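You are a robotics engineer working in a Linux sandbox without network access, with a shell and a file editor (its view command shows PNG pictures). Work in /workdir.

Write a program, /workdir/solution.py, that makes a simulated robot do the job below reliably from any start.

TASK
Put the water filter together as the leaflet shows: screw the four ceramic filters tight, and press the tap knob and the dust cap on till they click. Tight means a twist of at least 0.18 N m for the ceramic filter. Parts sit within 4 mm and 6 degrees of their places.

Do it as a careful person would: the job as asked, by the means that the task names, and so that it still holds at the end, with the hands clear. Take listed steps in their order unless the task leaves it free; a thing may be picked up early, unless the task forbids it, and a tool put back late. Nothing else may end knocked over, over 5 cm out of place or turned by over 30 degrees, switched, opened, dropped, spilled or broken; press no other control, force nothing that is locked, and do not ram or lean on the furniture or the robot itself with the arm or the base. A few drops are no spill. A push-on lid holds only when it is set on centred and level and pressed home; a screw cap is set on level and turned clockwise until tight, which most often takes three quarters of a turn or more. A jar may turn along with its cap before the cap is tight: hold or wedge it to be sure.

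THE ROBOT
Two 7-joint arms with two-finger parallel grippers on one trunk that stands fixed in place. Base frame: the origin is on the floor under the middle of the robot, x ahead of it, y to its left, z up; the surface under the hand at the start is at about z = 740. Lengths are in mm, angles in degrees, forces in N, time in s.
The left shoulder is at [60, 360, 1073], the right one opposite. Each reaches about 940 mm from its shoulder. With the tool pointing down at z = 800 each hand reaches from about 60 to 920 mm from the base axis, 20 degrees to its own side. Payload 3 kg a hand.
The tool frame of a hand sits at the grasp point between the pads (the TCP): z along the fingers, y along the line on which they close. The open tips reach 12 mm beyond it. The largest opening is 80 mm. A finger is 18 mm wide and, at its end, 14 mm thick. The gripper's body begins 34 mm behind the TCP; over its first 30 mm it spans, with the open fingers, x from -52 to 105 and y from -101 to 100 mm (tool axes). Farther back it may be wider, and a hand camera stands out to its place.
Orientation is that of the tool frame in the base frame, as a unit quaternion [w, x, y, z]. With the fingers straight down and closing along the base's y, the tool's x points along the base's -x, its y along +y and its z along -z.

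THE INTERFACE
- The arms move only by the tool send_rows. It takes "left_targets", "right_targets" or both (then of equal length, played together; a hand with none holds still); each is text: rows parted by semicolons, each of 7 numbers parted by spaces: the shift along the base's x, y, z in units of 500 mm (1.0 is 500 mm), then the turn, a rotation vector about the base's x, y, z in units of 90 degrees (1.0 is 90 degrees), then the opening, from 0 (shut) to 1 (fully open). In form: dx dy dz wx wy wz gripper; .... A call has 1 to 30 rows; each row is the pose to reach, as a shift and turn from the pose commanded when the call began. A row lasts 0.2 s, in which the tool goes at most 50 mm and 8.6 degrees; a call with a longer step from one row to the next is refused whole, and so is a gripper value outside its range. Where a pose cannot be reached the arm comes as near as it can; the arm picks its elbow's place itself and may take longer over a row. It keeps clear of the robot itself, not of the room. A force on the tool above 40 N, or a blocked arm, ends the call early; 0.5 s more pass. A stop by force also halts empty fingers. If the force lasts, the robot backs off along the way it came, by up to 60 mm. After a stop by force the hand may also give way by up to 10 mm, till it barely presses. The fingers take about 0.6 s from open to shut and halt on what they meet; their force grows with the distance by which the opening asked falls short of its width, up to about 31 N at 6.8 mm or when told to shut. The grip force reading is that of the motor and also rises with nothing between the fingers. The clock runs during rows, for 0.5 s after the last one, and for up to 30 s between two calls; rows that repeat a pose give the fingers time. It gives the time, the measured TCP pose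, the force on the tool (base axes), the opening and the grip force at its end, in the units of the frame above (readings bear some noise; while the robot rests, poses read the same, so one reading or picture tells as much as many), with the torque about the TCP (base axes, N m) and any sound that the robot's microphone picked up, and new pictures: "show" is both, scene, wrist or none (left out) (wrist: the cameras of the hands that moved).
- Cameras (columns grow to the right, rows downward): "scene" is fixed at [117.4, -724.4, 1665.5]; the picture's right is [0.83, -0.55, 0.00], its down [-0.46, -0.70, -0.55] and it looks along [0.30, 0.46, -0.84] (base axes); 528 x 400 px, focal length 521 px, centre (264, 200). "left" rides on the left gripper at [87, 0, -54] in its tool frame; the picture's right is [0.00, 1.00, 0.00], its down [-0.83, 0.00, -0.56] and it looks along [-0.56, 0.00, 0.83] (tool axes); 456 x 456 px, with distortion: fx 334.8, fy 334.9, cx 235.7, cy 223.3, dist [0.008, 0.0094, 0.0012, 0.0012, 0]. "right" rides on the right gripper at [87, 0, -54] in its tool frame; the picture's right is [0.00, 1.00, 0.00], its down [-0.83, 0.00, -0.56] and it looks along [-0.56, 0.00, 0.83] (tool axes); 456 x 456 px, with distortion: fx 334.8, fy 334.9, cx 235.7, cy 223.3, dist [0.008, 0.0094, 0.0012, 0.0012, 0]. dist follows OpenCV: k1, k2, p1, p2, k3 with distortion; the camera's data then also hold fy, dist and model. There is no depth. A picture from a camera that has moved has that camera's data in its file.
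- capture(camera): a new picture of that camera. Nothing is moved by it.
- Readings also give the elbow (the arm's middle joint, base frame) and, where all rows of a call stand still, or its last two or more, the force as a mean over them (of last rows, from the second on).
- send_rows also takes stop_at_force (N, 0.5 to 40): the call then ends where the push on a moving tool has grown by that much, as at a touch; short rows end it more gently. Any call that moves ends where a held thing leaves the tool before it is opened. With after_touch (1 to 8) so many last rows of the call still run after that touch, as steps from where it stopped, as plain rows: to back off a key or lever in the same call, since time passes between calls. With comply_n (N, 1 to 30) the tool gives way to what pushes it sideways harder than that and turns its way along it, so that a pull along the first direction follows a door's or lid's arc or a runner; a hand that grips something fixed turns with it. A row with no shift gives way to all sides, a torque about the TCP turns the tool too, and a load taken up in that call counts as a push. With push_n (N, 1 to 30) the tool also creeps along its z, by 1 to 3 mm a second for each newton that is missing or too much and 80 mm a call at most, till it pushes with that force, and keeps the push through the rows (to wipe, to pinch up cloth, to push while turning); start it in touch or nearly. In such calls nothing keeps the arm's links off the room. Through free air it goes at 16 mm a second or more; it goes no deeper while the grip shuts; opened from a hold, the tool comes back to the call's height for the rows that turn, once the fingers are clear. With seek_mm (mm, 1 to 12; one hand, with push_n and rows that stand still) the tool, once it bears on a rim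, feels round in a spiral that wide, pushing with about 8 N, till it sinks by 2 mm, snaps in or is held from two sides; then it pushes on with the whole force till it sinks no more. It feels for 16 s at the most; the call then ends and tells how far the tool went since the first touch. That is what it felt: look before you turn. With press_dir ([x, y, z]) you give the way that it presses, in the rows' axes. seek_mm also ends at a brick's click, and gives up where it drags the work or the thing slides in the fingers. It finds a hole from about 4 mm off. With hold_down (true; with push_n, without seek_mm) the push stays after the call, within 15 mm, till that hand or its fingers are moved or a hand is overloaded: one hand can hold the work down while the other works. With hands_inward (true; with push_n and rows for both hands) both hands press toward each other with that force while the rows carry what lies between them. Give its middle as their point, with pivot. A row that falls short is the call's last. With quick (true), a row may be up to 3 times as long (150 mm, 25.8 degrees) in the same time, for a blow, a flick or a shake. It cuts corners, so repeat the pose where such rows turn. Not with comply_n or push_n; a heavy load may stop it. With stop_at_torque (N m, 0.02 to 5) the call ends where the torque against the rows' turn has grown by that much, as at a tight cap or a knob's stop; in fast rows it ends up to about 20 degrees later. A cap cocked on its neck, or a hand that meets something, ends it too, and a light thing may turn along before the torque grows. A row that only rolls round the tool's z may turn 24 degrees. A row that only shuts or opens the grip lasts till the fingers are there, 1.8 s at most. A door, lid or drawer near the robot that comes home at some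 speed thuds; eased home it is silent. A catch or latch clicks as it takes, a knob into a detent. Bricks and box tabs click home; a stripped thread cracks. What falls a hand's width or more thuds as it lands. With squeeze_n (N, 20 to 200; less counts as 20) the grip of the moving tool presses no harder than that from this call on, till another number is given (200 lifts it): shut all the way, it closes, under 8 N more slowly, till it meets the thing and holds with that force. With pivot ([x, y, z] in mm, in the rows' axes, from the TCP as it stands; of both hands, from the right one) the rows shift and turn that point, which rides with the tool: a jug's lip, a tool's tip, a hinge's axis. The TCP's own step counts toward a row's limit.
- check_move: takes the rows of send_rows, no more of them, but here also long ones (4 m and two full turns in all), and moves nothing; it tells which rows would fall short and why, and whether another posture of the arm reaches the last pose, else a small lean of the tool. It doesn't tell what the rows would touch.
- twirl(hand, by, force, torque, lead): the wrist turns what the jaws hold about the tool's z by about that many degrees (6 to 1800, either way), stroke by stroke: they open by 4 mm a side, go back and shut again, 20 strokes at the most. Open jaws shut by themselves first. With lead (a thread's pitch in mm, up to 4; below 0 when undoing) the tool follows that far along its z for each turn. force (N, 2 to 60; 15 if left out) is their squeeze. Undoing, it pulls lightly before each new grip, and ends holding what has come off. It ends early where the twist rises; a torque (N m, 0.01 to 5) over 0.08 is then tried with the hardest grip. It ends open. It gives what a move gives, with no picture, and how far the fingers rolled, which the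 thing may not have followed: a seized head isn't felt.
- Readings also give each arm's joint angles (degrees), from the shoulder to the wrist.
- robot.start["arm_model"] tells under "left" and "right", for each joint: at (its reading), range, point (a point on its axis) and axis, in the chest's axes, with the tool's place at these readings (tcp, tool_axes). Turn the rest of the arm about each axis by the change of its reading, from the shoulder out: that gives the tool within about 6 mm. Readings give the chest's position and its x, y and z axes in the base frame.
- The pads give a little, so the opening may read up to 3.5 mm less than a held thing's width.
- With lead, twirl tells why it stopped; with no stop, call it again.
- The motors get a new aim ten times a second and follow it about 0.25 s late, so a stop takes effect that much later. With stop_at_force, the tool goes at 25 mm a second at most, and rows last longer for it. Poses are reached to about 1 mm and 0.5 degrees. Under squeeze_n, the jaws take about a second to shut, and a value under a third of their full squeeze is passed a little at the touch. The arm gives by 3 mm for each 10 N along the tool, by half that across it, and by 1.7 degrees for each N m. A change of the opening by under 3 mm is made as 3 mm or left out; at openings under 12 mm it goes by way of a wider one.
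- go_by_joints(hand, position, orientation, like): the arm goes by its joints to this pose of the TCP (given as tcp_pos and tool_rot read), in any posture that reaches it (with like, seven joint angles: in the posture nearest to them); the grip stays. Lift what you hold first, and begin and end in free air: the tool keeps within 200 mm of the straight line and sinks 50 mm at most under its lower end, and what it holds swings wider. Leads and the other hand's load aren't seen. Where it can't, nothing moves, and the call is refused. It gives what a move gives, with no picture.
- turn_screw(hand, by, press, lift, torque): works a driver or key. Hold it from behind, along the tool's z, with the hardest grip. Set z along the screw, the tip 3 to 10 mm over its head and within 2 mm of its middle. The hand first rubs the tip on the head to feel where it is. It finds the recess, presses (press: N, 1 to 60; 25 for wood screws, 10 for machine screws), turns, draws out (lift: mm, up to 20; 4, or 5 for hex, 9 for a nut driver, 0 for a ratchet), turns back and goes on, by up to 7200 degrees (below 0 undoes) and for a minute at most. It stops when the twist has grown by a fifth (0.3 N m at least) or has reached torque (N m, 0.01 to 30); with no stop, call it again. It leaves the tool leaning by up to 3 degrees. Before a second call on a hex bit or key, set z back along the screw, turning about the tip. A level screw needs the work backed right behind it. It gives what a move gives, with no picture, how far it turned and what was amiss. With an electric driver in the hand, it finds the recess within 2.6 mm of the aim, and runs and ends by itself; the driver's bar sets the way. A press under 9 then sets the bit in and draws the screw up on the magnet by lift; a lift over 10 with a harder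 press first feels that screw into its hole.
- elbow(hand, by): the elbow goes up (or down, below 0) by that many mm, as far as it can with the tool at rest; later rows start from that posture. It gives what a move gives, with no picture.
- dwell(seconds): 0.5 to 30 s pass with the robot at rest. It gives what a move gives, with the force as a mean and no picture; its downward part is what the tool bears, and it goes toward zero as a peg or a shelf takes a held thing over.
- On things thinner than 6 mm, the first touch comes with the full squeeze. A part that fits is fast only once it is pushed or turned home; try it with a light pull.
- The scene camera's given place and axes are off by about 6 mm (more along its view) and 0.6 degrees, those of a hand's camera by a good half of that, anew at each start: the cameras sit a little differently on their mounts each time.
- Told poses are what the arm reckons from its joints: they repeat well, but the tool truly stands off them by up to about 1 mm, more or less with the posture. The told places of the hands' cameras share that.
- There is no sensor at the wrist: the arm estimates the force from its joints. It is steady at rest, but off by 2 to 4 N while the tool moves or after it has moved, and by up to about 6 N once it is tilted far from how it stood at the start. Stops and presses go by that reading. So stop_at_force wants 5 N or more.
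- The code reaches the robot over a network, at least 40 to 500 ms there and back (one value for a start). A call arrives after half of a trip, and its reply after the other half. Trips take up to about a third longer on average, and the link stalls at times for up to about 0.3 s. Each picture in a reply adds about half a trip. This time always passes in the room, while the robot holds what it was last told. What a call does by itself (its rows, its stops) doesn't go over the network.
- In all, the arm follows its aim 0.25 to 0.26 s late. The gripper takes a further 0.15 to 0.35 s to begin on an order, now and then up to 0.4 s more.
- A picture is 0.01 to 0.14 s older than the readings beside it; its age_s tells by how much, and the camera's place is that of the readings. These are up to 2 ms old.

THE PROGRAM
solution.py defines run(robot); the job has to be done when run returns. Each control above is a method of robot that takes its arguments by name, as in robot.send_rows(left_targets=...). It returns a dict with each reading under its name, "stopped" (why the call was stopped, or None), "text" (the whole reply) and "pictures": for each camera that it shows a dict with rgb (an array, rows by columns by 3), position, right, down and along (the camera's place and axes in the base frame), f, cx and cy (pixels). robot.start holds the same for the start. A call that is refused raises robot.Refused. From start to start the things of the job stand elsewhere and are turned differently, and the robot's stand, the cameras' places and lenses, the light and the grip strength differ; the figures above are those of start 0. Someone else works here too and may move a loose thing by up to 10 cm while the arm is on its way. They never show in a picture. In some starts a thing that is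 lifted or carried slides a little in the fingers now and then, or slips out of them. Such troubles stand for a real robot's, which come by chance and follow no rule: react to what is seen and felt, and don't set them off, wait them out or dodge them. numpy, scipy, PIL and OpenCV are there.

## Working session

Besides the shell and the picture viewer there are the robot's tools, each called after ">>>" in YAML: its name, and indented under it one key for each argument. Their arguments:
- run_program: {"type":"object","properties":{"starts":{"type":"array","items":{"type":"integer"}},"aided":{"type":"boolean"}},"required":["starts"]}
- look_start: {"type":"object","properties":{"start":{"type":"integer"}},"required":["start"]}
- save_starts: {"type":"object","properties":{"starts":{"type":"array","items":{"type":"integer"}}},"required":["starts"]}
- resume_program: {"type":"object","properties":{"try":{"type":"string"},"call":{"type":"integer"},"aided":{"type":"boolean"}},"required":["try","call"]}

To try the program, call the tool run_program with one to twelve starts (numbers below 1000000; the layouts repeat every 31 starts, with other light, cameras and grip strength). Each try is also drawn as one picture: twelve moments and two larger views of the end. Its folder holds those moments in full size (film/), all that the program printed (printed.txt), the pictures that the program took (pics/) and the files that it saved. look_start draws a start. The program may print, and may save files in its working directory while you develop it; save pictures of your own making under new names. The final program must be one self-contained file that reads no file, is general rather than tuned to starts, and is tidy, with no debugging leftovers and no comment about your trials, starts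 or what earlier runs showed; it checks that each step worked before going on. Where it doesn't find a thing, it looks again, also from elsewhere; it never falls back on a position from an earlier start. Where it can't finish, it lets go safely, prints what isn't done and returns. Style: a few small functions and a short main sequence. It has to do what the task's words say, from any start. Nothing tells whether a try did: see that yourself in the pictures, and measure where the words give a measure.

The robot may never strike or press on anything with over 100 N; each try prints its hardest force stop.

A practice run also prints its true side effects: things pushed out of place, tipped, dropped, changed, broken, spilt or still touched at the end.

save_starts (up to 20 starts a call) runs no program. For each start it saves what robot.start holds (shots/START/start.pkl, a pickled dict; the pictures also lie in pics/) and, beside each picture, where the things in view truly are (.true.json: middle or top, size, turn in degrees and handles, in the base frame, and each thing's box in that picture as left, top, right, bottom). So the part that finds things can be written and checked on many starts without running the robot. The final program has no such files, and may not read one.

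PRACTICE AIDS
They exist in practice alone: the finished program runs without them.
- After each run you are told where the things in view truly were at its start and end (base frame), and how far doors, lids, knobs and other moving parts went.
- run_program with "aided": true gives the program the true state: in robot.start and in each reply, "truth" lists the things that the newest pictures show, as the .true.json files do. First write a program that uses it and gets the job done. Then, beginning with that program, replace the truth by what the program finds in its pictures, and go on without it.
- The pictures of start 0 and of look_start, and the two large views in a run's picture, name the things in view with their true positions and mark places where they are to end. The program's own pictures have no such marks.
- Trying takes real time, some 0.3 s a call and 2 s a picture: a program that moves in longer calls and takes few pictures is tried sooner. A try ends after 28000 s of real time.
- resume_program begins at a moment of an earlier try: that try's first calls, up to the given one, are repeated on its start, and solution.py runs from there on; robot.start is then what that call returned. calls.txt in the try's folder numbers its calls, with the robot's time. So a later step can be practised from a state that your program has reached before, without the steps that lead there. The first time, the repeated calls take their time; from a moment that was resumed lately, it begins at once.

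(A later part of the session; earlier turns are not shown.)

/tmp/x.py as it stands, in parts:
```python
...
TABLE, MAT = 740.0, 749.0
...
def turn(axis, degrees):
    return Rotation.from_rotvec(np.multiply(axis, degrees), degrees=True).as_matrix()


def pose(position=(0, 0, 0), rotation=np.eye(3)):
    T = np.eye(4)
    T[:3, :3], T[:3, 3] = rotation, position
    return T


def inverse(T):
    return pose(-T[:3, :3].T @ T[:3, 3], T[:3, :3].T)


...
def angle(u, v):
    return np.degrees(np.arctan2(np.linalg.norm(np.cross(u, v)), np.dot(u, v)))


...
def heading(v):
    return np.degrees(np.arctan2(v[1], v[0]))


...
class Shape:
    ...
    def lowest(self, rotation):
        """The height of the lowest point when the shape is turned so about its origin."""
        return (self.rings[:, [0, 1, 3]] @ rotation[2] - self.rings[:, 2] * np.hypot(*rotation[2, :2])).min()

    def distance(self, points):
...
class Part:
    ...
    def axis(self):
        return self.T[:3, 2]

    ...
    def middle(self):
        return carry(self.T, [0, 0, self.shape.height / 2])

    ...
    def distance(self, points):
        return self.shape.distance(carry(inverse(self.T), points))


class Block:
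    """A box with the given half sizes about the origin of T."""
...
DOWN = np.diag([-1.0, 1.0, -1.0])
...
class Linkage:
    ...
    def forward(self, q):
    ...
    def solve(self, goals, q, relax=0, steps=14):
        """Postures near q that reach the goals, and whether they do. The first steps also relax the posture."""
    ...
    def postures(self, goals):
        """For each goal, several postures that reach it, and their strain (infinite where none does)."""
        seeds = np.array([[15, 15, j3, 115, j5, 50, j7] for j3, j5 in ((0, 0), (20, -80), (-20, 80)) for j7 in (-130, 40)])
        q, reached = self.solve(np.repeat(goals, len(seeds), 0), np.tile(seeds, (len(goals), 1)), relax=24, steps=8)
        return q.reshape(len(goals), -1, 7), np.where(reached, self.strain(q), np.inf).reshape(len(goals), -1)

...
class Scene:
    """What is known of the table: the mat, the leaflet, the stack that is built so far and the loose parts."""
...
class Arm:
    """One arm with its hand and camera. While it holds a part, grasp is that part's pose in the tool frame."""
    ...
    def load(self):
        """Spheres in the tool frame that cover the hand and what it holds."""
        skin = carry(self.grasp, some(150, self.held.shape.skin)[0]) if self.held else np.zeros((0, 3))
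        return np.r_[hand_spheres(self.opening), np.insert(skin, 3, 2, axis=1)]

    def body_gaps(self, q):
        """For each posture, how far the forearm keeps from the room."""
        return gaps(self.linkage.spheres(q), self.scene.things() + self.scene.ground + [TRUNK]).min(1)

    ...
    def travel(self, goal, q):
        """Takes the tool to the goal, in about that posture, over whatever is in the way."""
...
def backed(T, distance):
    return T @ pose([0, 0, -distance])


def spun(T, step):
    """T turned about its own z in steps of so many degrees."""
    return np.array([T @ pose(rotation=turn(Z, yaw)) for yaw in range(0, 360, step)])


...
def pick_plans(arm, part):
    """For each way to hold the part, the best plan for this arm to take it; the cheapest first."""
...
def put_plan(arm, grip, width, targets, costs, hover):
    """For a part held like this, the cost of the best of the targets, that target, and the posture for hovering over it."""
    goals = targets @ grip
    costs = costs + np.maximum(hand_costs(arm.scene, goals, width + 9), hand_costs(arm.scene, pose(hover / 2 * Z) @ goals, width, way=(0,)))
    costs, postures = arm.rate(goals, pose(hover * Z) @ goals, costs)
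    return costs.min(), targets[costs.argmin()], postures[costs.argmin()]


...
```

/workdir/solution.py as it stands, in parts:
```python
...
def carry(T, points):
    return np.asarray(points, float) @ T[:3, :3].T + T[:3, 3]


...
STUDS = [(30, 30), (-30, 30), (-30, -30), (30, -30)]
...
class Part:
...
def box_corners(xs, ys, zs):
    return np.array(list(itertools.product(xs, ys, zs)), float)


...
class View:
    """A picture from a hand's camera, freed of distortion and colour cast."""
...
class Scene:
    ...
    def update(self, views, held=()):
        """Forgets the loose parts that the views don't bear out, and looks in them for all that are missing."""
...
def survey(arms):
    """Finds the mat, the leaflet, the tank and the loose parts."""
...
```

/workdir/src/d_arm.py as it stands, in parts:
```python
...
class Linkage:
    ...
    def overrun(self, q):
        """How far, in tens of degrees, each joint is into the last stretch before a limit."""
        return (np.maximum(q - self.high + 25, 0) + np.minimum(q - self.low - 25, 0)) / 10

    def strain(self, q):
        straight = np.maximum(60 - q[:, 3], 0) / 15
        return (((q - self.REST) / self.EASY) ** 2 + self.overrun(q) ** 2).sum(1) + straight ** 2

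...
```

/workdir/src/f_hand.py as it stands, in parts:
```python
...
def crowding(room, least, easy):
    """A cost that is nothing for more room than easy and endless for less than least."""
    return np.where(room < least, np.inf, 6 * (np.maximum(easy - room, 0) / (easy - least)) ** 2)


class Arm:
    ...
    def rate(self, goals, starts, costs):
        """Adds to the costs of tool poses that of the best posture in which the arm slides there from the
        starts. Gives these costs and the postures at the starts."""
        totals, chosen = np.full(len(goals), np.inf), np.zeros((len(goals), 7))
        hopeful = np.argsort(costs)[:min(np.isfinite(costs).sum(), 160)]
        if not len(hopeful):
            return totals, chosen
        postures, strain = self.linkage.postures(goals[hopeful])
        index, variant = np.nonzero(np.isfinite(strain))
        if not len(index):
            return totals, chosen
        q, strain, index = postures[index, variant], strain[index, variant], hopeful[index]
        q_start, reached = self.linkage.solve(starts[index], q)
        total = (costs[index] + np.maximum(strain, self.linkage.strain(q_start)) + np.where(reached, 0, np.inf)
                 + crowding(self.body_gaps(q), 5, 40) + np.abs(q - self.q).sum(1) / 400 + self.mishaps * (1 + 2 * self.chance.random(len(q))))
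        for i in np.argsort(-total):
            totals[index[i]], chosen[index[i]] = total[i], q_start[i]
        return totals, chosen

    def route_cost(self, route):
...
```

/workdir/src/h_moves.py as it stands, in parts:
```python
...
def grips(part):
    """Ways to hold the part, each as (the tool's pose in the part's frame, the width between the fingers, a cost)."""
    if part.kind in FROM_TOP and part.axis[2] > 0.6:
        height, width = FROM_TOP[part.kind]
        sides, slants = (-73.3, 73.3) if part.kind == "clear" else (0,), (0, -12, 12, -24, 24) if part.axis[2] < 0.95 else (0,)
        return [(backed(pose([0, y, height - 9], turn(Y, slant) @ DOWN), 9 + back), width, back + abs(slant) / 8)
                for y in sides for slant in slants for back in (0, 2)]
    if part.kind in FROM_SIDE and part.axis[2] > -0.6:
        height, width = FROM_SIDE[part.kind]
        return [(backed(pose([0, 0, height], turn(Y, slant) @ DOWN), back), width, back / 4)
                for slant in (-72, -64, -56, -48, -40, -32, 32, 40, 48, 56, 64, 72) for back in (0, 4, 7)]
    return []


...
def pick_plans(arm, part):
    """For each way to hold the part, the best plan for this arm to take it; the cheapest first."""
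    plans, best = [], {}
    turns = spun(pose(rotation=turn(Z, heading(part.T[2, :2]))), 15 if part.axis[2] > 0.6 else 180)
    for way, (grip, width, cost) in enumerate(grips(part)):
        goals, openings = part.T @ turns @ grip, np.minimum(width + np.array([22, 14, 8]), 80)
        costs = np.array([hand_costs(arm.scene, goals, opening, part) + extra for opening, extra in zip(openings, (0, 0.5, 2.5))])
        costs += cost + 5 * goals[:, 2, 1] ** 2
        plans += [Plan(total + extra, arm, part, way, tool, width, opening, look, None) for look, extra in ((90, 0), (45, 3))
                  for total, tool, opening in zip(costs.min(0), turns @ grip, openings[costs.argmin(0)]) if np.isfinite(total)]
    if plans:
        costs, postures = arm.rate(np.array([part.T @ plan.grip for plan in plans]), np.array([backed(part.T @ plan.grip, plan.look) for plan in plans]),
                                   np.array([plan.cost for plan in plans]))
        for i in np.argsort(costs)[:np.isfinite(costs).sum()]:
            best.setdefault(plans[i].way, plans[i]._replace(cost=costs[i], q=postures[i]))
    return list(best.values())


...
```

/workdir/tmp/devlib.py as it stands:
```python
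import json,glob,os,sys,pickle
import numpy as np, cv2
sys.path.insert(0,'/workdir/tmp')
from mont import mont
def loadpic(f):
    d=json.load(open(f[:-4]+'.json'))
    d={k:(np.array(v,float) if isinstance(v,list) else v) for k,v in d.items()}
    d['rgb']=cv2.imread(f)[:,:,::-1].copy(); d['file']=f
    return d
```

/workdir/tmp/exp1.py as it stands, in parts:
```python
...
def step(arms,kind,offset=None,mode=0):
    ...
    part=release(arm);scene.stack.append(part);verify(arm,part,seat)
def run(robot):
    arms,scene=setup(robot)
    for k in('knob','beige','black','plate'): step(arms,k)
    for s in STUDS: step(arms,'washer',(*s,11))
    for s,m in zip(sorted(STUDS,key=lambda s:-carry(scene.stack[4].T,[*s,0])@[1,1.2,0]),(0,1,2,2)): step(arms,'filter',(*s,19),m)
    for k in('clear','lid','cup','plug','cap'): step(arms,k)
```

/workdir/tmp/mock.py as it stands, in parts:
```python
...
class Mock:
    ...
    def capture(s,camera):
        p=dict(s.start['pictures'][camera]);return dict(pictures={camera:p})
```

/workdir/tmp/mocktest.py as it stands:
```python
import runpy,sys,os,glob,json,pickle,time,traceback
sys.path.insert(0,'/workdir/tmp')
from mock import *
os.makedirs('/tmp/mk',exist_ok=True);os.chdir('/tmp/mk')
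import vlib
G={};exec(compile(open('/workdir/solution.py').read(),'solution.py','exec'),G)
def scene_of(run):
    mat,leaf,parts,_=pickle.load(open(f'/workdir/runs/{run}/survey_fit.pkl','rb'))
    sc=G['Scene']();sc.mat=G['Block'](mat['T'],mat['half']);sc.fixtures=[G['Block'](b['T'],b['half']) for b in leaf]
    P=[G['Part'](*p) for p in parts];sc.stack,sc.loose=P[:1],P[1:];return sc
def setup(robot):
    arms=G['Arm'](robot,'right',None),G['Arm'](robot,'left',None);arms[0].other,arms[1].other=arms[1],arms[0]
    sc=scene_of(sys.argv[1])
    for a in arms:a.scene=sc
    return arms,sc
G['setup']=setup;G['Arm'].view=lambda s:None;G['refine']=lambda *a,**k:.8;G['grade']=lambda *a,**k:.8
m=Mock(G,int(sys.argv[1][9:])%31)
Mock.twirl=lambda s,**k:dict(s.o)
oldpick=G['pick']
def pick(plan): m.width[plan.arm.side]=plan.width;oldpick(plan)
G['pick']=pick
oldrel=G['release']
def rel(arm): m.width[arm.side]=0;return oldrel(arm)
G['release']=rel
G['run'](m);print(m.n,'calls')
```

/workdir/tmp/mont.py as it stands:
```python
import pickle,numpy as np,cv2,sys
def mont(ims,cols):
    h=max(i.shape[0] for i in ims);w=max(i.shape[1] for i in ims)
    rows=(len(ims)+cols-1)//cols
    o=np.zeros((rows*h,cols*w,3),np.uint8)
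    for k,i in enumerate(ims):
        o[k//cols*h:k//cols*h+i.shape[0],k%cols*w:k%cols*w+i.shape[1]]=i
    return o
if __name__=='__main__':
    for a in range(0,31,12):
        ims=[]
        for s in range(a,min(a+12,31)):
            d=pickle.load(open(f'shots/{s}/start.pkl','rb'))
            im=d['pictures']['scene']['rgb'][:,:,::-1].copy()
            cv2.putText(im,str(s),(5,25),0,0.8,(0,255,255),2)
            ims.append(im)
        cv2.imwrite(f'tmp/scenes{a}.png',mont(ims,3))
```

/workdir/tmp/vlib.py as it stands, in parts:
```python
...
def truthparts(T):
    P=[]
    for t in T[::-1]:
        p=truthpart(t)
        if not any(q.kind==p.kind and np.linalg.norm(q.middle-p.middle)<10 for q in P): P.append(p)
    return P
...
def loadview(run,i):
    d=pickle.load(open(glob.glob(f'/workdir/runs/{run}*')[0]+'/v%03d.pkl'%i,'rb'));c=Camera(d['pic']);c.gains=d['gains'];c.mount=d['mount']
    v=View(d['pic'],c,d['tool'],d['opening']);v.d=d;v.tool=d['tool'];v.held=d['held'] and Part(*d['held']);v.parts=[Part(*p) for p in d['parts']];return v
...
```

```bash
cd /workdir && export OMP_NUM_THREADS=1 OPENBLAS_NUM_THREADS=1 && cat > tmp/t3.py <<'E'
from vlib import *
np.set_printoptions(suppress=True,linewidth=170,precision=1)
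def log(*a): pass
class R: start=pickle.load(open('/workdir/shots/3/start.pkl','rb'))
print(json.dumps(R.start['arm_model']['right'])[:1500])
mat,leaf,parts,mounts=pickle.load(open(glob.glob('/workdir/tmp/cache_*.pkl')[0],'rb'))
sc=Scene();sc.mat=Block(*mat);sc.fixtures=[Block(*b) for b in leaf]
v=loadview('011',70);sc.stack=v.parts[:8];sc.loose=v.parts[8:]
print([(p.kind,p.middle.round(),round(angle(p.axis,Z))) for p in v.parts])
arms=Arm(R,'right',sc),Arm(R,'left',sc);arms[0].other,arms[1].other=arms[1],arms[0]
w=[p for p in sc.loose if p.kind=='washer'][0]
for a in arms:
  for p in pick_plans(a,w): print(a.side,round(p.cost,1),p.way,p.look,p.opening,p.q.round(),(w.T@p.grip)[:3,2].round(2)*100,a.body_gaps(p.q[None]))
a=arms[0]
for yaw in range(0,360,45):
  g=pose(w.middle+Z*10,turn(Z,yaw)@DOWN)
  q,s=a.linkage.postures(np.array([g,backed(g,90)]))
  print(yaw,s.round(1).tolist(),q[0,s[0].argmin()].round(),q[1,s[1].argmin()].round())
E
python3 tmp/t3.py
```

```text
{"at": [9.86, -20.43, 6.86, 144.09, 2.88, 56.25, 14.73], "range": [[-164.0, 164.0], [-99.0, 99.0], [-164.0, 164.0], [6.0, 174.0], [-164.0, 164.0], [-33.0, 179.0], [-209.0, 119.0]], "point": [[60.0, -360.0, 0.0], [60.0, -360.0, 0.0], [-48.7, -378.9, 296.1], [25.3, -356.0, 324.7], [377.3, -259.5, 179.8], [377.3, -259.5, 179.8], [462.5, -237.2, 72.8]], "axis": [[0.0, 0.0, 1.0], [-0.1712, 0.9852, 0.0], [-0.3439, -0.0598, 0.9371], [-0.2802, 0.959, -0.0417], [0.8042, 0.2108, -0.5557], [-0.2535, 0.9673, 0.0001], [-0.0001, 0.0001, -1.0]], "slides": [false, false, false, false, false, false, false], "tcp": [462.4, -237.2, -27.2], "tool_axes": [[-1.0, 0.0008, 0.0001], [0.0008, 1.0, 0.0001], [-0.0001, 0.0001, -1.0]]}
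[('tank', array([589.,  20., 818.]), 0), ('knob', array([493.,  20., 829.]), 0), ('beige', array([590., -12., 838.]), 0), ('black', array([589.,  52., 838.]), 0), ('plate', array([590.,  18., 902.]), 0), ('washer', array([620.,  47., 896.]), 0), ('washer', array([561.,  48., 896.]), 0), ('washer', array([561., -12., 897.]), 0), ('lid', array([418., 303., 762.]), 0), ('clear', array([661., 423., 798.]), 0), ('filter', array([ 613., -302.,  765.]), 90), ('filter', array([ 514., -265.,  765.]), 91), ('filter', array([ 454., -247.,  765.]), 90), ('filter', array([ 492., -342.,  765.]), 89), ('cap', array([406., -82., 759.]), 0), ('cup', array([360., 141., 762.]), 0), ('plug', array([458., 589., 757.]), 0), ('washer', array([ 347., -398.,  749.]), 28)]
right 11.8 3 90 51.8 [ 33.  -5. -31. 163. 147.  -6.  34.] [ 27.  -0. -96.] [99.]
right 11.9 2 90 51.8 [ 34.  -5. -32. 163. 148.  -6.  34.] [ 27.  -0. -96.] [99.]
right 12.2 6 90 51.8 [   9.    9.  -33.  150. -147.  -23.  -40.] [  8.  10. -99.] [99.]
right 12.3 4 45 51.8 [  24.    6.  -21.  163.  138.    6. -120.] [ 28.   5. -96.] [99.]
right 12.3 5 90 51.8 [  34.   -5.  -31.  163.  148.   -6. -146.] [ 27.  -0. -96.] [99.]
right 12.9 8 45 51.8 [ -19.   14.   33.  158.  114.  -16. -116.] [  8. -11. -99.] [99.]
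right 13.4 7 90 43.8 [ 35.   7. -18. 154. 145. -19.  23.] [ 12. -20. -97.] [80.]
right 13.9 9 90 43.8 [  36.    7.  -19.  154.  145.  -19. -157.] [ 12. -20. -97.] [79.8]
left 10.5 7 90 43.8 [ 55.  55.  20.  75. -27.  41. -69.] [ 12. -20. -97.] [24.8]
left 11.9 6 90 37.8 [ 55.  55.  20.  75. -27.  41. -69.] [ 12. -20. -97.] [24.7]
0 [[3.5, 3.5, inf, 4.0, 3.5, 3.5], [inf, inf, inf, inf, inf, inf]] [ 24.  18. -13. 162.  81.   4. -70.] [ 55. -42. -84. 168. -72.  44.  39.]
45 [[3.7, 3.7, 3.8, 3.8, 3.6, 3.6], [inf, inf, inf, inf, inf, inf]] [  24.   18.  -13.  162.   82.    4. -115.] [ 56. -49. -86. 168. -77.  51.  -4.]
90 [[3.9, inf, 3.7, 3.7, 3.8, 10.9], [inf, inf, inf, inf, inf, 14.9]] [-31.  18.   6. 162. -79.   2. -37.] [-46.  14.  45. 145. 158. -26. 108.]
135 [[5.8, 3.8, 3.8, 3.8, 5.8, 4.4], [inf, inf, inf, inf, inf, inf]] [   9.   26.  -29.  149. -124.  -15.  -28.] [ 56. -50. -86. 168. -77.  52. -93.]
180 [[4.7, 6.2, 3.9, 3.8, inf, 6.2], [inf, inf, inf, inf, inf, inf]] [   8.   26.  -27.  148. -127.  -14.  -69.] [  56.  -50.  -86.  168.  -77.   52. -138.]
225 [[4.1, 3.8, 4.1, 3.9, 4.1, 3.8], [inf, inf, inf, inf, inf, inf]] [ 26.  18. -14. 162.  82.   5.  65.] [  57.  -60.  -89.  168.  -82.   61. -182.]
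270 [[inf, 3.6, inf, inf, 3.9, 3.6], [inf, inf, inf, inf, inf, inf]] [ 23.  18. -12. 162.  81.   4.  20.] [  57.  -79.  -92.  168.  -90.   79. -203.]
315 [[4.8, 3.5, 4.8, 4.4, 3.5, 3.5], [inf, inf, inf, inf, inf, inf]] [ 24.  18. -13. 162.  81.   4. -25.] [  57.  -79.  -92.  168.  -90.   79. -203.]
```

```bash
cd /workdir && export OMP_NUM_THREADS=1 OPENBLAS_NUM_THREADS=1 && cat >> tmp/t3.py <<'E'
print('----')
v=loadview('011',73);a=arms[0];a.tool=v.tool;a.opening=v.opening;a.q=a.linkage.solve(v.tool[None],np.array([[33,-5,-31,163,148,-6,34.]]))[0][0];print(a.q)
sc.loose.remove(w);a.held=v.held;a.grasp=inverse(v.tool)@v.held.T
b=arms[1];g=pose([330,480,1200],turn(Z,20)@DOWN);q,s=b.linkage.postures(g[None]);b.q=q[0,s[0].argmin()];b.tool=g
pl=sc.stack[4]
c,t,q=put_plan(a,inverse(a.grasp),a.opening,spun(pl.T@pose([30,-30,11]),15),0,55);print(c,q)
def call(control,**k):
    q=np.array(k['like']);T,P,A=a.linkage.forward(q[None]);print(np.round(k['position']),q.round(),T[0,:3,2].round(2)*100,P[0,[3,4]].round().tolist());return dict(stopped=None)
a.call=call
a.travel(pose(55*Z)@t@inverse(a.grasp),q)
print('near shoulder')
for L in range(31):
    T=json.load(open(glob.glob(f'/workdir/shots/{L}/pics/*scene*.true.json')[0]))
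    T=T if isinstance(T,list) else T.get('things',T)
    print(L,[(NAMES[t['name']],t['centre'][:2],t['tilt'],int(np.hypot(t['centre'][0]-60,abs(t['centre'][1])-360))) for t in T if np.hypot(t['centre'][0]-60,abs(t['centre'][1])-360)<340])
E
python3 tmp/t3.py | sed -n '/----/,$p'
```

```text
----Traceback (most recent call last):
  File "/workdir/tmp/t3.py", line 20, in <module>
    v=loadview('011',73);a=arms[0];a.tool=v.tool;a.opening=v.opening;a.q=a.linkage.solve(v.tool[None],np.array([[33,-5,-31,163,148,-6,34.]]))[0][0];print(a.q)
                                                           ^^^^^^^^^
AttributeError: 'View' object has no attribute 'opening'
```

```bash
cd /workdir && export OMP_NUM_THREADS=1 OPENBLAS_NUM_THREADS=1 && sed -i "s/a.opening=v.opening/a.opening=v.d['opening']/" tmp/t3.py && python3 tmp/t3.py | sed -n '/----/,$p'
```

```text
----
[ 57.8   6.4 -57.7 163.6 158.   13.4  23.2]
1.4033871560239255 [ 31.2  22.7  -1.5 105.8  15.1  46.4 -69.6]
[ 343. -398.  916.] [ 15. -20. -17. 162. 158. -12.  17.] [ 43.   0. -90.] [[35.0, -392.0, 1397.0], [330.0, -371.0, 1139.0]]
[ 562. -340.  989.] [ 20.  -6. -12. 143. 110.   7. -12.] [ 67.  24. -70.] [[112.0, -359.0, 1395.0], [426.0, -306.0, 1165.0]]
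[ 645. -143. 1012.] [ 26.   9.  -7. 125.  63.  27. -41.] [ 35.  53. -77.] [[179.0, -313.0, 1373.0], [498.0, -206.0, 1171.0]]
[620. -15. 962.] [ 31.  23.  -2. 106.  15.  46. -70.] [  0.  21. -98.] [[230.0, -259.0, 1333.0], [537.0, -86.0, 1159.0]]
near shoulder
0 [('black', [347.0, -359.0], 0, 287), ('beige', [284.0, -508.0], 0, 268), ('washer', [279.0, -107.0], 0, 334), ('washer', [264.0, -275.0], 0, 221), ('plug', [313.0, 189.0], 0, 305), ('cap', [372.0, -489.0], 0, 337)]
1 [('black', [331.0, -198.0], 0, 315), ('washer', [339.0, -353.0], 0, 279), ('lid', [392.0, 360.0], 0, 332)]
2 [('washer', [377.0, -468.0], 0, 334), ('filter', [377.0, -323.0], 90, 319)]
3 [('washer', [348.0, -398.0], 37, 290)]
4 [('beige', [273.0, -323.0], 0, 216), ('washer', [282.0, -514.0], 0, 270), ('lid', [342.0, 310.0], 0, 286), ('plug', [276.0, 426.0], 0, 225)]
5 [('washer', [289.0, -208.0], 0, 274), ('lid', [342.0, 310.0], 0, 286), ('plug', [270.0, 569.0], 0, 296), ('filter', [323.0, -331.0], 90, 264)]
6 [('beige', [381.0, -451.0], 90, 333), ('washer', [257.0, -289.0], 0, 209), ('washer', [289.0, -207.0], 0, 275), ('lid', [342.0, 360.0], 0, 282), ('cup', [307.0, 166.0], 0, 314)]
7 [('knob', [381.0, -459.0], 90, 335)]
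8 [('washer', [254.0, -315.0], 0, 199), ('washer', [345.0, -252.0], 0, 304), ('lid', [342.0, 310.0], 0, 286), ('plug', [338.0, 522.0], 0, 321), ('knob', [264.0, -94.0], 90, 335), ('filter', [381.0, -317.0], 90, 323)]
9 [('washer', [309.0, -154.0], 0, 323), ('lid', [384.0, 364.0], 0, 324), ('cup', [324.0, 201.0], 0, 308), ('knob', [306.0, -247.0], 90, 270)]
10 [('black', [361.0, -218.0], 0, 332)]
11 [('black', [275.0, -349.0], 0, 215), ('washer', [281.0, -499.0], 0, 261), ('lid', [342.0, 210.0], 0, 319), ('plug', [383.0, 352.0], 0, 323), ('knob', [351.0, -243.0], 90, 313), ('filter', [388.0, -342.0], 90, 328)]
12 [('lid', [342.0, 310.0], 0, 286), ('plug', [311.0, 475.0], 0, 276), ('knob', [250.0, -270.0], 90, 210), ('filter', [372.0, -307.0], 90, 316)]
13 [('washer', [315.0, -153.0], 0, 328), ('washer', [354.0, -396.0], 0, 296), ('lid', [383.0, 427.0], 0, 329)]
14 [('black', [257.0, -333.0], 0, 198), ('washer', [319.0, -413.0], 0, 264), ('washer', [268.0, -255.0], 0, 233), ('lid', [342.0, 360.0], 0, 282)]
15 [('lid', [392.0, 360.0], 0, 332)]
16 [('beige', [305.0, -195.0], 0, 295), ('washer', [315.0, -365.0], 0, 255), ('lid', [392.0, 310.0], 0, 335), ('plug', [333.0, 508.0], 0, 310), ('knob', [355.0, -476.0], 90, 316), ('filter', [388.0, -298.0], 90, 333)]
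17 [('washer', [343.0, -253.0], 25, 302), ('filter', [387.0, -315.0], 90, 330)]
18 [('washer', [357.0, -295.0], 0, 304), ('washer', [347.0, -235.0], 35, 313)]
19 [('black', [390.0, -352.0], 0, 330), ('beige', [285.0, -246.0], 0, 252), ('lid', [349.0, 291.0], 0, 297), ('filter', [344.0, -542.0], 90, 337)]
20 [('black', [341.0, -193.0], 0, 326), ('washer', [326.0, -486.0], 0, 294), ('washer', [302.0, -379.0], 0, 242), ('filter', [388.0, -303.0], 90, 332)]
21 [('beige', [260.0, -542.0], 0, 270), ('washer', [373.0, -256.0], 0, 329), ('washer', [275.0, -372.0], 0, 215), ('washer', [274.0, -453.0], 0, 233), ('lid', [344.0, 187.0], 0, 332), ('cup', [261.0, -128.0], 0, 306), ('knob', [383.0, -416.0], 90, 327), ('filter', [296.0, -259.0], 90, 256)]
22 [('washer', [382.0, -468.0], 0, 339), ('filter', [334.0, -243.0], 90, 297)]
23 [('washer', [348.0, -245.0], 37, 310), ('washer', [394.0, -361.0], 0, 334)]
24 [('lid', [336.0, 415.0], 0, 281), ('cup', [301.0, 289.0], 0, 251), ('knob', [254.0, -190.0], 90, 257), ('filter', [359.0, -236.0], 90, 323), ('cap', [281.0, -327.0], 0, 223)]
25 [('beige', [360.0, -414.0], 0, 304), ('washer', [344.0, -232.0], 28, 311), ('cup', [375.0, 441.0], 0, 325)]
26 [('black', [294.0, -262.0], 0, 253), ('beige', [357.0, -260.0], 0, 313), ('washer', [276.0, -159.0], 0, 295), ('lid', [342.0, 360.0], 0, 282)]
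27 []
28 []
29 []
30 []
```

```bash
cd /workdir && export OMP_NUM_THREADS=1 OPENBLAS_NUM_THREADS=1 && python3 - <<'E'
import re
def sub(f,a,b):
    s=open(f).read();assert s.count(a)==1,(f,a,s.count(a));open(f,'w').write(s.replace(a,b))
sub('src/d_arm.py','''        straight = np.maximum(60 - q[:, 3], 0) / 15
        return (((q - self.REST) / self.EASY) ** 2 + self.overrun(q) ** 2).sum(1) + straight ** 2''',
'''        straight, flipped = np.maximum(60 - q[:, 3], 0) / 15, np.maximum(np.abs(q[:, 4]) - 80, 0) / 15
        return (((q - self.REST) / self.EASY) ** 2 + self.overrun(q) ** 2).sum(1) + straight ** 2 + flipped ** 2''')
sub('src/f_hand.py','''        hopeful = np.argsort(costs)[:min(np.isfinite(costs).sum(), 160)]
        if not len(hopeful):
            return totals, chosen
        postures, strain = self.linkage.postures(goals[hopeful])
        index, variant = np.nonzero(np.isfinite(strain))
        if not len(index):
            return totals, chosen
        q, strain, index = postures[index, variant], strain[index, variant], hopeful[index]
        q_start, reached = self.linkage.solve(starts[index], q)
        total = (costs[index] + np.maximum(strain, self.linkage.strain(q_start)) + np.where(reached, 0, np.inf)
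                 + crowding(self.body_gaps(q), 5, 40) + np.abs(q - self.q).sum(1) / 400 + self.mishaps * (1 + 2 * self.chance.random(len(q))))
        for i in np.argsort(-total):
            totals[index[i]], chosen[index[i]] = total[i], q_start[i]
        return totals, chosen
''','''        for batch in np.array_split(np.argsort(costs), len(costs) // 80 + 1):
            batch = batch[costs[batch] < totals.min() + 1]
            if not len(batch):
                break
            postures, strain = self.linkage.postures(goals[batch])
            index, variant = np.nonzero(np.isfinite(strain))
            if not len(index):
                continue
            q, strain, index = postures[index, variant], strain[index, variant], batch[index]
            q_start, reached = self.linkage.solve(starts[index], q)
            total = (costs[index] + np.maximum(strain, self.linkage.strain(q_start)) + np.where(reached, 0, np.inf)
                     + crowding(self.body_gaps(q), 5, 40) + np.abs(q - self.q).sum(1) / 400 + self.mishaps * (1 + 2 * self.chance.random(len(q))))
            for i in np.argsort(-total):
                totals[index[i]], chosen[index[i]] = total[i], q_start[i]
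        return totals, chosen
''')
sub('src/h_moves.py','''        sides, slants = (-73.3, 73.3) if part.kind == "clear" else (0,), (0, -12, 12, -24, 24) if part.axis[2] < 0.95 else (0,)
''','''        sides, slants = (-73.3, 73.3) if part.kind == "clear" else (0,), (0,) if part.kind == "filter" else (0, -12, 12, -24, 24, -36, 36)
''')
sub('src/h_moves.py','''    turns = spun(pose(rotation=turn(Z, heading(part.T[2, :2]))), 15 if part.axis[2] > 0.6 else 180)
''','''    rolls = range(0, 360, 15) if part.axis[2] > 0.6 else (0, 180, -12, 12, 168, 192, -24, 24, 156, 204)
    turns = np.array([pose(rotation=turn(Z, heading(part.T[2, :2]) + roll)) for roll in rolls])
''')
sub('src/h_moves.py','costs += cost + 5 * goals[:, 2, 1] ** 2','costs += cost + 12 * goals[:, 2, 1] ** 2')
E
cat > tmp/t4.py <<'E'
from vlib import *
import time
np.set_printoptions(suppress=True,linewidth=170,precision=1)
def log(*a): pass
def layout(L):
    class R: start=pickle.load(open(f'/workdir/shots/{L}/start.pkl','rb'))
    T=[]
    for f in glob.glob(f'/workdir/shots/{L}/pics/*.true.json'):
        t=json.load(open(f));T+=t if isinstance(t,list) else t.get('things',t)
    P=truthparts(T);sc=Scene();tank=[p for p in P if p.kind=='tank'][0];sc.stack=[tank];sc.loose=[p for p in P if p is not tank];sc.fixtures=[]
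    sc.mat=Block(pose([tank.T[0,3]-60,0,TABLE]),[180,460,9])
    for p in sc.loose:
        low=p.T[2,3]+p.shape.lowest(p.T[:3,:3]);p.T[2,3]+=(TABLE if sc.mat.distance(p.middle*[1,1,0]+Z*745)>0 else MAT)-low
    arms=Arm(R,'right',sc),Arm(R,'left',sc);arms[0].other,arms[1].other=arms[1],arms[0]
    return sc,arms
if __name__=='__main__':
  for L in map(int,sys.argv[1:]):
    sc,arms=layout(L)
    for p in sc.loose:
        d=np.hypot(p.middle[0]-60,abs(p.middle[1])-360)
        if d<300:
            t0=time.time();out=[]
            for a in sorted(arms,key=lambda a:-a.sign*p.middle[1]):
                pl=pick_plans(a,p)
                out.append(pl and (round(float(pl[0].cost),1),int(angle((p.T@pl[0].grip)[:3,2],-Z)),pl[0].look,pl[0].q.round().astype(int).tolist()))
            print(L,p.kind,int(d),int(angle(p.axis,Z)),*out,'%.1fs'%(time.time()-t0))
E
python3 tmp/t4.py 0 4 5 8 12 14 21 24
```

```text
0 washer 221 0 (10.9, 23, 90, [48, -10, -37, 167, 3, 44, 18]) (2.1, 0, 90, [47, 41, 29, 99, -25, 47, -86]) 2.1s
0 beige 268 0 (5.4, 36, 90, [-16, 4, -16, 144, -1, 68, -3]) [] 2.3s
0 black 287 0 (4.7, 24, 90, [1, -7, 0, 152, -1, 59, -1]) (3.4, 12, 90, [48, 44, 24, 85, -17, 44, -12]) 1.6s
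4 plug 225 0 (28.9, 12, 45, [77, 21, -94, 165, -136, -15, 19]) (6.9, 24, 90, [50, 50, 27, 88, -22, 25, -10]) 1.5s
4 lid 286 0 (6.3, 11, 90, [-2, -10, 14, 165, 3, 36, -6]) (1.9, 0, 90, [51, 48, 21, 81, -19, 55, -13]) 1.4s
4 washer 270 0 (8.0, 24, 90, [-5, 2, -29, 156, 2, 46, -1]) [] 1.8s
4 beige 216 0 (7.3, 36, 90, [8, -6, -1, 154, 2, 68, 2]) (3.1, 12, 90, [43, 38, 32, 98, -14, 41, -40]) 1.7s
5 filter 264 89 (35.7, 21, 45, [-103, 27, 69, 168, -142, 8, 106]) (5.9, 21, 90, [54, 40, 20, 99, -49, 34, -71]) 1.7s
5 plug 296 0 (4.8, 24, 90, [-17, 2, -28, 151, 2, 51, 0]) [] 2.2s
5 lid 286 0 (6.2, 12, 90, [34, -10, -27, 165, -5, 36, 12]) (1.9, 0, 90, [51, 48, 21, 81, -19, 55, -13]) 1.5s
5 washer 274 0 (7.5, 12, 90, [5, -10, 32, 167, 8, 34, -11]) (1.6, 0, 90, [42, 32, 27, 113, -21, 40, 18]) 1.2s
8 lid 286 0 (6.2, 11, 90, [-2, -10, 13, 165, 2, 36, -6]) (1.9, 0, 90, [51, 48, 21, 81, -19, 55, -13]) 3.0s
8 washer 199 0 (12.0, 36, 90, [9, 2, 8, 157, -4, 56, -2]) (3.4, 0, 90, [51, 46, 29, 89, -26, 52, -130]) 1.9s
12 knob 210 89 (4.9, 34, 90, [18, 4, 5, 155, 2, 54, 2]) (2.8, 17, 90, [44, 40, 25, 101, 3, 43, 82]) 1.1s
12 plug 276 0 (5.3, 24, 90, [-6, -1, -20, 155, 2, 50, 4]) (12.4, 36, 90, [43, 62, 35, 80, -36, 15, -187]) 1.9s
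12 lid 286 0 (6.3, 12, 90, [33, -10, -27, 165, -5, 36, 12]) (2.0, 0, 90, [51, 48, 21, 81, -19, 55, -13]) 1.5s
14 lid 282 0 (6.4, 12, 90, [18, -11, -20, 166, -6, 36, 5]) (3.8, 0, 90, [56, 58, 22, 62, -21, 63, -118]) 1.6s
14 washer 233 0 (9.8, 24, 90, [15, -5, 14, 163, 0, 46, -3]) (2.2, 0, 90, [46, 38, 28, 104, -24, 45, -47]) 1.3s
14 washer 264 0 (8.1, 24, 90, [-2, -1, -8, 157, -2, 48, -2]) (8.8, 12, 90, [46, 63, 38, 67, -36, 50, -193]) 1.8s
14 black 198 0 (8.4, 36, 90, [6, -8, -1, 157, 2, 67, 2]) (3.4, 11, 90, [45, 40, 31, 93, -12, 47, -57]) 1.9s
21 filter 256 89 (4.0, 34, 90, [17, 4, -4, 152, 13, 57, 9]) (3.0, 17, 90, [51, 44, 16, 87, 5, 61, 54]) 1.1s
21 washer 233 0 (10.4, 24, 90, [-34, -7, 22, 166, -11, 44, -17]) (14.3, 36, 90, [48, 56, 28, 90, -34, 7, -181]) 1.7s
21 washer 215 0 (11.1, 36, 90, [5, 4, -18, 156, 12, 57, 5]) (5.4, 0, 90, [50, 62, 39, 66, -38, 65, -195]) 1.8s
21 beige 270 0 (5.6, 36, 90, [-21, 4, -18, 144, -3, 68, -5]) [] 2.2s
24 cap 223 0 (9.3, 24, 90, [-16, -7, 29, 165, 2, 46, -7]) (3.0, 0, 90, [53, 49, 26, 83, -24, 54, -93]) 1.9s
24 knob 257 89 [] [] 1.2s
24 cup 251 0 (6.0, 36, 90, [15, 5, 12, 150, -14, 60, -8]) (1.7, 0, 90, [49, 42, 25, 92, -21, 51, -36]) 1.6s
24 lid 281 0 (6.6, 12, 90, [27, -13, -43, 165, -15, 37, 13]) (8.2, 24, 90, [45, 55, 29, 80, -12, 31, -37]) 2.2s
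```

```bash
cd /workdir && export OMP_NUM_THREADS=1 OPENBLAS_NUM_THREADS=1 && cat > tmp/dev_head.py <<'E'
import pickle,time,os,hashlib,glob
LOG=open('log.txt','w');T00=time.process_time()
def log(*a):
    print('%4d'%(time.process_time()-T00),*[round(float(x),2) if isinstance(x,(float,np.floating)) else x for x in a],file=LOG,flush=True)
np.set_printoptions(suppress=True,linewidth=170)
SHOTS=[];TRUTH=[];CALLS=[0];ARMS=[]
def snapshot(robot):
    s=ARMS[0].scene
    return dict(mat=(s.mat.T,s.mat.half),leaf=[(b.T,b.half) for b in s.fixtures],stack=[(p.kind,p.T) for p in s.stack],loose=[(p.kind,p.T) for p in s.loose],
        arms={a.side:dict(mount=a.camera.mount,gains=a.camera.gains,asked=a.asked,held=a.held and (a.held.kind,a.held.T),grasp=a.grasp) for a in ARMS},
        start={k:v for k,v in robot.start.items() if k in('arm_model','chest position','chest axes')},calls=CALLS[0])
def restore(d,arms):
    s=arms[0].scene;s.mat=Block(*d['mat']);s.fixtures=[Block(*b) for b in d['leaf']];s.stack=[Part(*p) for p in d['stack']];s.loose=[Part(*p) for p in d['loose']]
    for a in arms:
        e=d['arms'][a.side];a.camera.mount,a.camera.gains,a.asked,a.grasp=e['mount'],e['gains'],e['asked'],e['grasp'];a.held=e['held'] and Part(*e['held'])
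def checkpoint(robot,name):
    pickle.dump(snapshot(robot),open('state_%d.pkl'%CALLS[0],'wb'));log('==',name,'call',CALLS[0])
def hook(robot):
    def view(self):
        c=robot.capture(camera=self.side);p=c['pictures'][self.side];CALLS[0]+=1
        if 'truth' in c: TRUTH[:]=c['truth']
        pickle.dump(dict(side=self.side,pic=p,tool=self.tool,q=self.q,opening=self.opening,gains=self.camera.gains,mount=self.camera.mount,truth=c.get('truth'),snap=snapshot(robot),
             held=self.held and (self.held.kind,self.held.T),parts=[(t.kind,t.T) for t in (self.scene.stack+self.scene.loose if self.scene else [])]),open('v%03d.pkl'%len(SHOTS),'wb'))
        SHOTS.append(0);LOG.write('v%d'%(len(SHOTS)-1))
        return View(p,self.camera,self.tool,self.opening)
    Arm.view=view
    old=Arm.call
    def call(self,control,**a):
        try: r=old(self,control,**a)
        except Trouble as e:
            log('  REFUSED',control,self.q.round().tolist(),'->',np.round(a.get('like',0)).tolist(),np.round(a.get('position',0)).tolist(),e);raise
        CALLS[0]+=1
        snd=[l for l in r['text'].split('\n') if l.startswith('heard')]
        if r['stopped'] or snd or control not in('send_rows','go_by_joints'): log('  call',CALLS[0],control,{k:v for k,v in a.items() if 'targets' not in k and k not in('position','like','orientation')},'|',(r['stopped'] or '')[:95],snd,r[self.side+'_contact_force'],self.tool[:3,3].round(1))
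        self.last=r
        return r
    Arm.call=call
def setup(robot):
    d=None
    if robot.start['time_s']>0:
        d=pickle.load(open(open('/workdir/tmp/resume.txt').read().strip(),'rb'));CALLS[0]=d['calls']
        pic=pickle.load(open('/workdir/shots/0/start.pkl','rb'))['pictures']
        robot.start={**robot.start,**d['start'],'pictures':pic}
    hook(robot)
    scene=Scene();arms = Arm(robot,'right',scene), Arm(robot,'left',scene);ARMS[:]=arms
    arms[0].other, arms[1].other = arms[1], arms[0]
    key='/workdir/tmp/cache2_'+hashlib.md5(np.round(robot.start['pictures']['right']['position']+robot.start['pictures']['left']['position'],1).tobytes()).hexdigest()[:8]+'.pkl'
    if d: restore(d,arms)
    elif os.path.exists(key): restore(pickle.load(open(key,'rb')),arms)
    else:
        survey(arms);pickle.dump(snapshot(robot),open(key,'wb'))
    log([(p.kind,*p.middle.round().astype(int).tolist()) for p in scene.stack+scene.loose])
    log('leaflet',[carry(b.T,box_corners((-b.half[0],b.half[0]),(-140,),(100,))).round().tolist() for b in scene.fixtures])
    return arms,scene

E
cat > tmp/mkstate.py <<'E'
from vlib import *
f=glob.glob('/workdir/tmp/cache_*.pkl')[0]
mat,leaf,parts,mounts=pickle.load(open(f,'rb'))
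v=loadview('011',70);l=loadview('011',45);st=pickle.load(open('/workdir/shots/3/start.pkl','rb'))
d=dict(mat=mat,leaf=leaf,stack=v.d['parts'][:8],loose=v.d['parts'][8:],calls=229,start={k:st[k] for k in('arm_model',)},
  arms={w.d['side']:dict(mount=w.d['mount'],gains=w.d['gains'],asked=40,held=None,grasp=None) for w in(v,l)})
pickle.dump(d,open('/workdir/runs/011_start34/state_229.pkl','wb'))
d.update(stack=parts[:1],loose=parts[1:],calls=0)
for e in d['arms'].values(): e['asked']=80
pickle.dump(d,open(f.replace('cache_','cache2_'),'wb'))
E
python3 tmp/mkstate.py; echo /workdir/runs/011_start34/state_229.pkl > tmp/resume.txt
python3 - <<'E'
s=open('/workdir/tmp/exp1.py').read()
i=s.index('def run(robot)')
s=s[:i]+'''def run(robot):
    arms,scene=setup(robot);n=[0]
    def do(*a):
        n[0]+=1
        if n[0]>=len(scene.stack): checkpoint(robot,a);step(arms,*a)
    for k in('knob','beige','black','plate'): do(k)
    for s in STUDS: do('washer',(*s,11))
    for s,m in zip(sorted(STUDS,key=lambda s:-carry(scene.stack[4].T,[*s,0])@[1,1.2,0]),(0,1,2,2)): do('filter',(*s,19),m)
    for k in('clear','lid','cup','plug','cap'): do(k)
'''
open('/workdir/tmp/exp1.py','w').write(s)
E
cat src/[a-h]_*.py tmp/dev_head.py tmp/exp1.py > solution.py; python3 tmp/mocktest.py 009_start34; grep plan /tmp/mk/log.txt
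```

```text
Traceback (most recent call last):
  File "/workdir/tmp/mocktest.py", line 25, in <module>
    G['run'](m);print(m.n,'calls')
    ~~~~~~~~^^^
  File "solution.py", line 1173, in run
    for k in('knob','beige','black','plate'): do(k)
                                              ~~^^^
  File "solution.py", line 1172, in do
    if n[0]>=len(scene.stack): checkpoint(robot,a);step(arms,*a)
                               ~~~~~~~~~~^^^^^^^^^
  File "solution.py", line 1068, in checkpoint
    pickle.dump(snapshot(robot),open('state_%d.pkl'%CALLS[0],'wb'));log('==',name,'call',CALLS[0])
                ~~~~~~~~^^^^^^^
  File "solution.py", line 1059, in snapshot
    s=ARMS[0].scene
      ~~~~^^^
IndexError: list index out of range
```

```bash
cd /workdir && export OMP_NUM_THREADS=1 OPENBLAS_NUM_THREADS=1 && sed -i "s/^    return arms,sc$/    G['ARMS'][:]=arms;return arms,sc/" tmp/mocktest.py && python3 tmp/mocktest.py 009_start34; grep plan /tmp/mk/log.txt
```

```text
357 calls
   3 plan knob 9.33 6.0 left 64.0 [ 54.  52.  -7.  75. -26.  47.  88.]
   6 plan beige 3.61 2.6 right 0.0 [ -4. -12. -15. 161.  -8.  31.   8.]
   8 plan black 1.97 1.02 left 0.0 [ 26.   3.  16. 141.  -1.  35. -15.]
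  10 plan plate 0.87 0.62 left 0.0 [  9.  29.   6. 108.  -1.  49. -39.]
  12 plan washer 3.04 1.97 right 0.0 [ -1.  16. -15. 138.  10.  28.  42.]
  14 plan washer 2.72 2.21 right 0.0 [  0.   9.  -8. 147.   8.  23.   6.]
  17 plan washer 2.39 2.08 right 0.0 [ -7.  20.   6. 129.  -4.  32. -81.]
  19 plan washer 20.66 14.97 left 36.0 [ 50.  53.  23.  82. -29.  32. -72.]
  28 plan filter 7.53 4.76 right 64.0 [ -15.   43.   31.   93.  -29.   78. -185.]
  31 plan filter 1.8 0.91 right 0.0 [ 16.  13.   7. 129.  -2.  39. -16.]
  37 plan filter 11.28 8.73 right 64.0 [  11.   27.    3.  113.   -5.   69. -159.]
  39 plan filter 1.53 0.84 right 0.0 [ 17.  12.   6. 129.  -2.  39.  -5.]
  42 plan filter 4.37 2.56 right 72.0 [  8.  11.  -0. 139. -18.  44. -32.]
  45 plan filter 5.48 2.75 right 64.0 [ 28.  13.  -2. 137. -24.  51. -28.]
  49 plan clear 1.38 0.76 left 0.0 [-15.  19.   2. 115.  -1.  45.  -1.]
  51 plan lid 3.46 3.23 left 0.0 [  8.  -5.   1. 163.   0.  22. -11.]
  54 plan cup 2.89 2.49 left 12.0 [ 32.   2.   5. 150.  -3.  40.  -6.]
  57 plan plug 1.57 1.25 left 0.0 [-16.   7. -14. 146.   2.  27. -64.]
  59 plan cap 2.56 1.81 right 0.0 [ 19.   8.  19. 148.  -7.  25. -43.]
```

>>> resume_program:
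  try: "011_start34"
  call: 229
  aided: true

```text
start 34: the program crashed; ended at 622 s after 90 calls; force stops 0; side effects: none; picture: runs/012_start34/film.png
truly, at the start (base frame, mm): steel filter tank middle [572.0, 20.0, 819.0], turned -90.0 degrees; black cartridge middle [416.0, 42.0, 789.0], turned 162.0 degrees; beige cartridge middle [415.0, -475.0, 780.0], turned -58.0 degrees; blue filter plate middle [645.0, 197.0, 769.0], turned -95.0 degrees; red rubber washer middle [348.0, -398.0, 752.0], turned 80.0 degrees; red rubber washer middle [601.0, -367.0, 753.0], turned 133.0 degrees; red rubber washer middle [532.0, -502.0, 744.0], turned 39.0 degrees; red rubber washer middle [513.0, -421.0, 753.0], turned -136.0 degrees; clear upper tank middle [662.0, 423.0, 798.0], turned -17.0 degrees; blue filter lid middle [419.0, 303.0, 762.0], turned 162.0 degrees; white filler cup middle [360.0, 141.0, 762.0], turned 56.0 degrees; yellow felt plug middle [458.0, 590.0, 757.0], turned 87.0 degrees; red tap knob middle [653.0, -167.0, 762.0], turned 25.0 degrees; ceramic filter middle [452.0, -248.0, 767.0], turned 163.0 degrees; ceramic filter middle [513.0, -265.0, 767.0], turned 89.0 degrees; ceramic filter middle [611.0, -302.0, 767.0], turned 123.0 degrees
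truly, at the end (base frame, mm): steel filter tank middle [572.0, 20.0, 819.0], turned -90.0 degrees; blue filter plate middle [588.0, 20.0, 902.0], turned -93.0 degrees; red rubber washer middle [616.0, -11.0, 897.0], turned 48.0 degrees; red rubber washer middle [556.0, -7.0, 897.0], turned 151.0 degrees; red rubber washer middle [619.0, 48.0, 897.0], turned 95.0 degrees; red rubber washer middle [561.0, 52.0, 897.0], turned -32.0 degrees; clear upper tank middle [662.0, 423.0, 798.0], turned -17.0 degrees; blue filter lid middle [419.0, 303.0, 762.0], turned 162.0 degrees; white filler cup middle [360.0, 141.0, 762.0], turned 56.0 degrees; yellow felt plug middle [458.0, 590.0, 757.0], turned 87.0 degrees; red tap knob middle [492.0, 20.0, 831.0], turned -165.0 degrees; ceramic filter middle [453.0, -248.0, 767.0], turned 163.0 degrees; ceramic filter middle [513.0, -264.0, 767.0], turned 89.0 degrees; ceramic filter middle [492.0, -343.0, 768.0], turned 145.0 degrees; black dust cap middle [406.0, -83.0, 759.0], turned 56.0 degrees; green painted board middle [530.0, 20.0, 744.0], turned -90.0 degrees
Traceback (most recent call last):
  File "solution.py", line 1175, in run
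    for s,m in zip(sorted(STUDS,key=lambda s:-carry(scene.stack[4].T,[*s,0])@[1,1.2,0]),(0,1,2,2)): do('filter',(*s,19),m)
                                                                                                    ~~^^^^^^^^^^^^^^^^^^^^
  File "solution.py", line 1172, in do
    if n[0]>=len(scene.stack): checkpoint(robot,a);step(arms,*a)
                                                   ~~~~^^^^^^^^^
  File "solution.py", line 1144, in step
    pick(plan)
    ~~~~^^^^^^
  File "solution.py", line 1035, in pick
    raise Trouble(f"the {part.kind} is not where it was")
<run_path>.Trouble: the filter is not where it was
```

```bash
cd /workdir && cat runs/012_start34/log.txt | cut -c1-420 | tail -n +3
```

```text
   0 == ('washer', (30, -30, 11)) call 229
   1 plan washer 13.95 11.2 left 24.0 [ 55.  55.  20.  75. -27.  41. -69.]
v0   2 look washer 0.84 0.9 [ 0.2 -0.5  1.9  0.2 -8.8  0. ]
v1   3 look washer 0.84 0.85 [ 0.2  0.1  0.2 -0.1 -0.1 -0. ]
   3 gripped 27.9 29.8
v2   3 grasp washer 0.68 [-0.5 -0.2  1.3  0.7  0.9 -0.1] opening 27.9
v3   4 grasp washer 0.82 [ 0.6  0.1  0.2  0.   0.1 -0. ] opening 27.9
   4 anchor plate 0.62 [-1.8  0.4 -0.  -0.   0.   0.9]
v4   4 grasp washer 0.78 [-0.3  0.  -0.  -0.  -0.  -0. ] opening 27.9
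   5 anchor plate 0.62 [-0.1 -0.1  0.   0.   0.   0.2]
   5 down [-0.1  0.4  0.1  0.1 -0.1  0.2] [-0.5, 0.3, 4.0]
v5v6   5 verify washer 0.88 [ 1.4  0.7 -0.3] 0.1 [620.2 -10.7 895.9] ([621.0, -10.0, 897.0], 0, 52.0)
   5 == ('filter', (30, 30, 19), 0) call 254
  11 plan filter 7.51 4.86 right 64.0 [ -15.   43.   31.   93.  -29.   78. -185.]
v7  12 look filter 0.66 0.72 [-0.3 -1.5  0.5  0.2 -0.3 -0.1]
v8  13 look filter 0.57 0.51 [-0.3 -0.3 -0.4 -0.1  0.1  0.1]
  13 gripped 36.1 37.4
v9  13 grasp filter 0.49 [-0.5  0.8 -0.2 -0.1 -0.2 -0.1] opening 36.1
  13 stand 2.85 [ 560. -150.  749.] [ -9.  39.  16. 109.  48.  75.  35.]
v10  15 grasp filter 0.53 [-2.5  0.1 -0.5  0.1  0.   0.2] opening 36.1
  15 down [-0.  -0.3 -0.8  0.1 -0.5  0.1] [2.8, -1.9, 2.0]
v11v12  16 verify filter 0.59 [ 0.1 -0.2 -2.5] 0.3 [ 560.2 -150.   786.5] ([560.0, -150.0, 789.0], 0, -145.0)
  16 plan filter 1.76 0.89 right 0.0 [ 17.  13.   6. 128.  -2.  39. -10.]
v13  17 look filter 0.58 0.64 [ 0.5  1.  -0.7  0.7 -0.   0. ]
v14  17 look filter 0.56 0.54 [-0.4 -0.6  0.6 -0.4 -0.   0. ]
  17 gripped 25.5 25.6
v15  18 grasp filter 0.41 [ 1.4 -0.4  3.3 -0.   0.4  0. ] opening 25.5
v16  19 grasp filter 0.65 [ 0.5 -0.1  0.  -0.1  0.  -0. ] opening 25.5
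  19 anchor plate 0.61 [ 2.1  0.8 -0.   0.  -0.  -0.1]
v17  19 grasp filter 0.63 [-0.   0.4 -0.5 -0.   0.1  0. ] opening 25.5
  20 anchor plate 0.68 [ 0.3  0.6 -0.   0.   0.   0.4]
  20   call 300 send_rows {'stop_at_force': 10} | stopped in row 12 (right hand): the force on the tool changed by as much as was asked; the comm [] [1.2, 0.3, 2.1] [621.1  51.1 980.8]
  20 down [ 0.2 -0.2  4.8 -0.1  0.1 -0.1] [1.2, 0.3, 2.1]
  20   call 301 twirl {'hand': 'right', 'by': 360, 'force': 15, 'torque': 0.3, 'lead': 3} |  [] [1.5, -1.0, 1.9] [620.5  51.7 979.3]
  20 ['fingers rolled: 360.0', 'strokes: 4'] [0.28, 0.19, 0.16] 39.5
v18  20 ([620.0, 51.0, 945.0], 0, -128.0)
  20   call 303 twirl {'hand': 'right', 'by': 360, 'force': 15, 'torque': 0.3, 'lead': 3} |  [] [-1.7, -1.5, 0.5] [619.3  50.5 977.6]
  20 ['fingers rolled: 360.0', 'strokes: 4'] [0.32, -0.2, 0.2] 39.5
v19  20 ([620.0, 50.0, 943.0], 0, -128.0)
  20   call 305 twirl {'hand': 'right', 'by': 360, 'force': 15, 'torque': 0.3, 'lead': 3} |  [] [-0.8, -1.6, 0.3] [619.9  48.7 976.9]
  20 ['fingers rolled: 360.0', 'strokes: 4'] [0.36, 0.1, 0.19] 39.5
v20  20 ([620.0, 49.0, 941.0], 0, -128.0)
v21v22  21 verify filter 0.6 [ 0.3 -1.7 -0.1] 0.0 [620.7  48.6 940. ] ([620.0, 49.0, 941.0], 0, -128.0)
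  21 == ('filter', (-30, 30, 19), 1) call 311
  25 plan filter 11.85 9.33 right 64.0 [  11.   28.    3.  112.   -5.   69. -159.]
v23  26 look filter 0.67 0.73 [-2.   0.8  0.  -0.  -0.3 -0.2]
v24  26 look filter 0.52 0.35 [ 1.4  0.1  0.6 -0.  -0.3  0.2]
```

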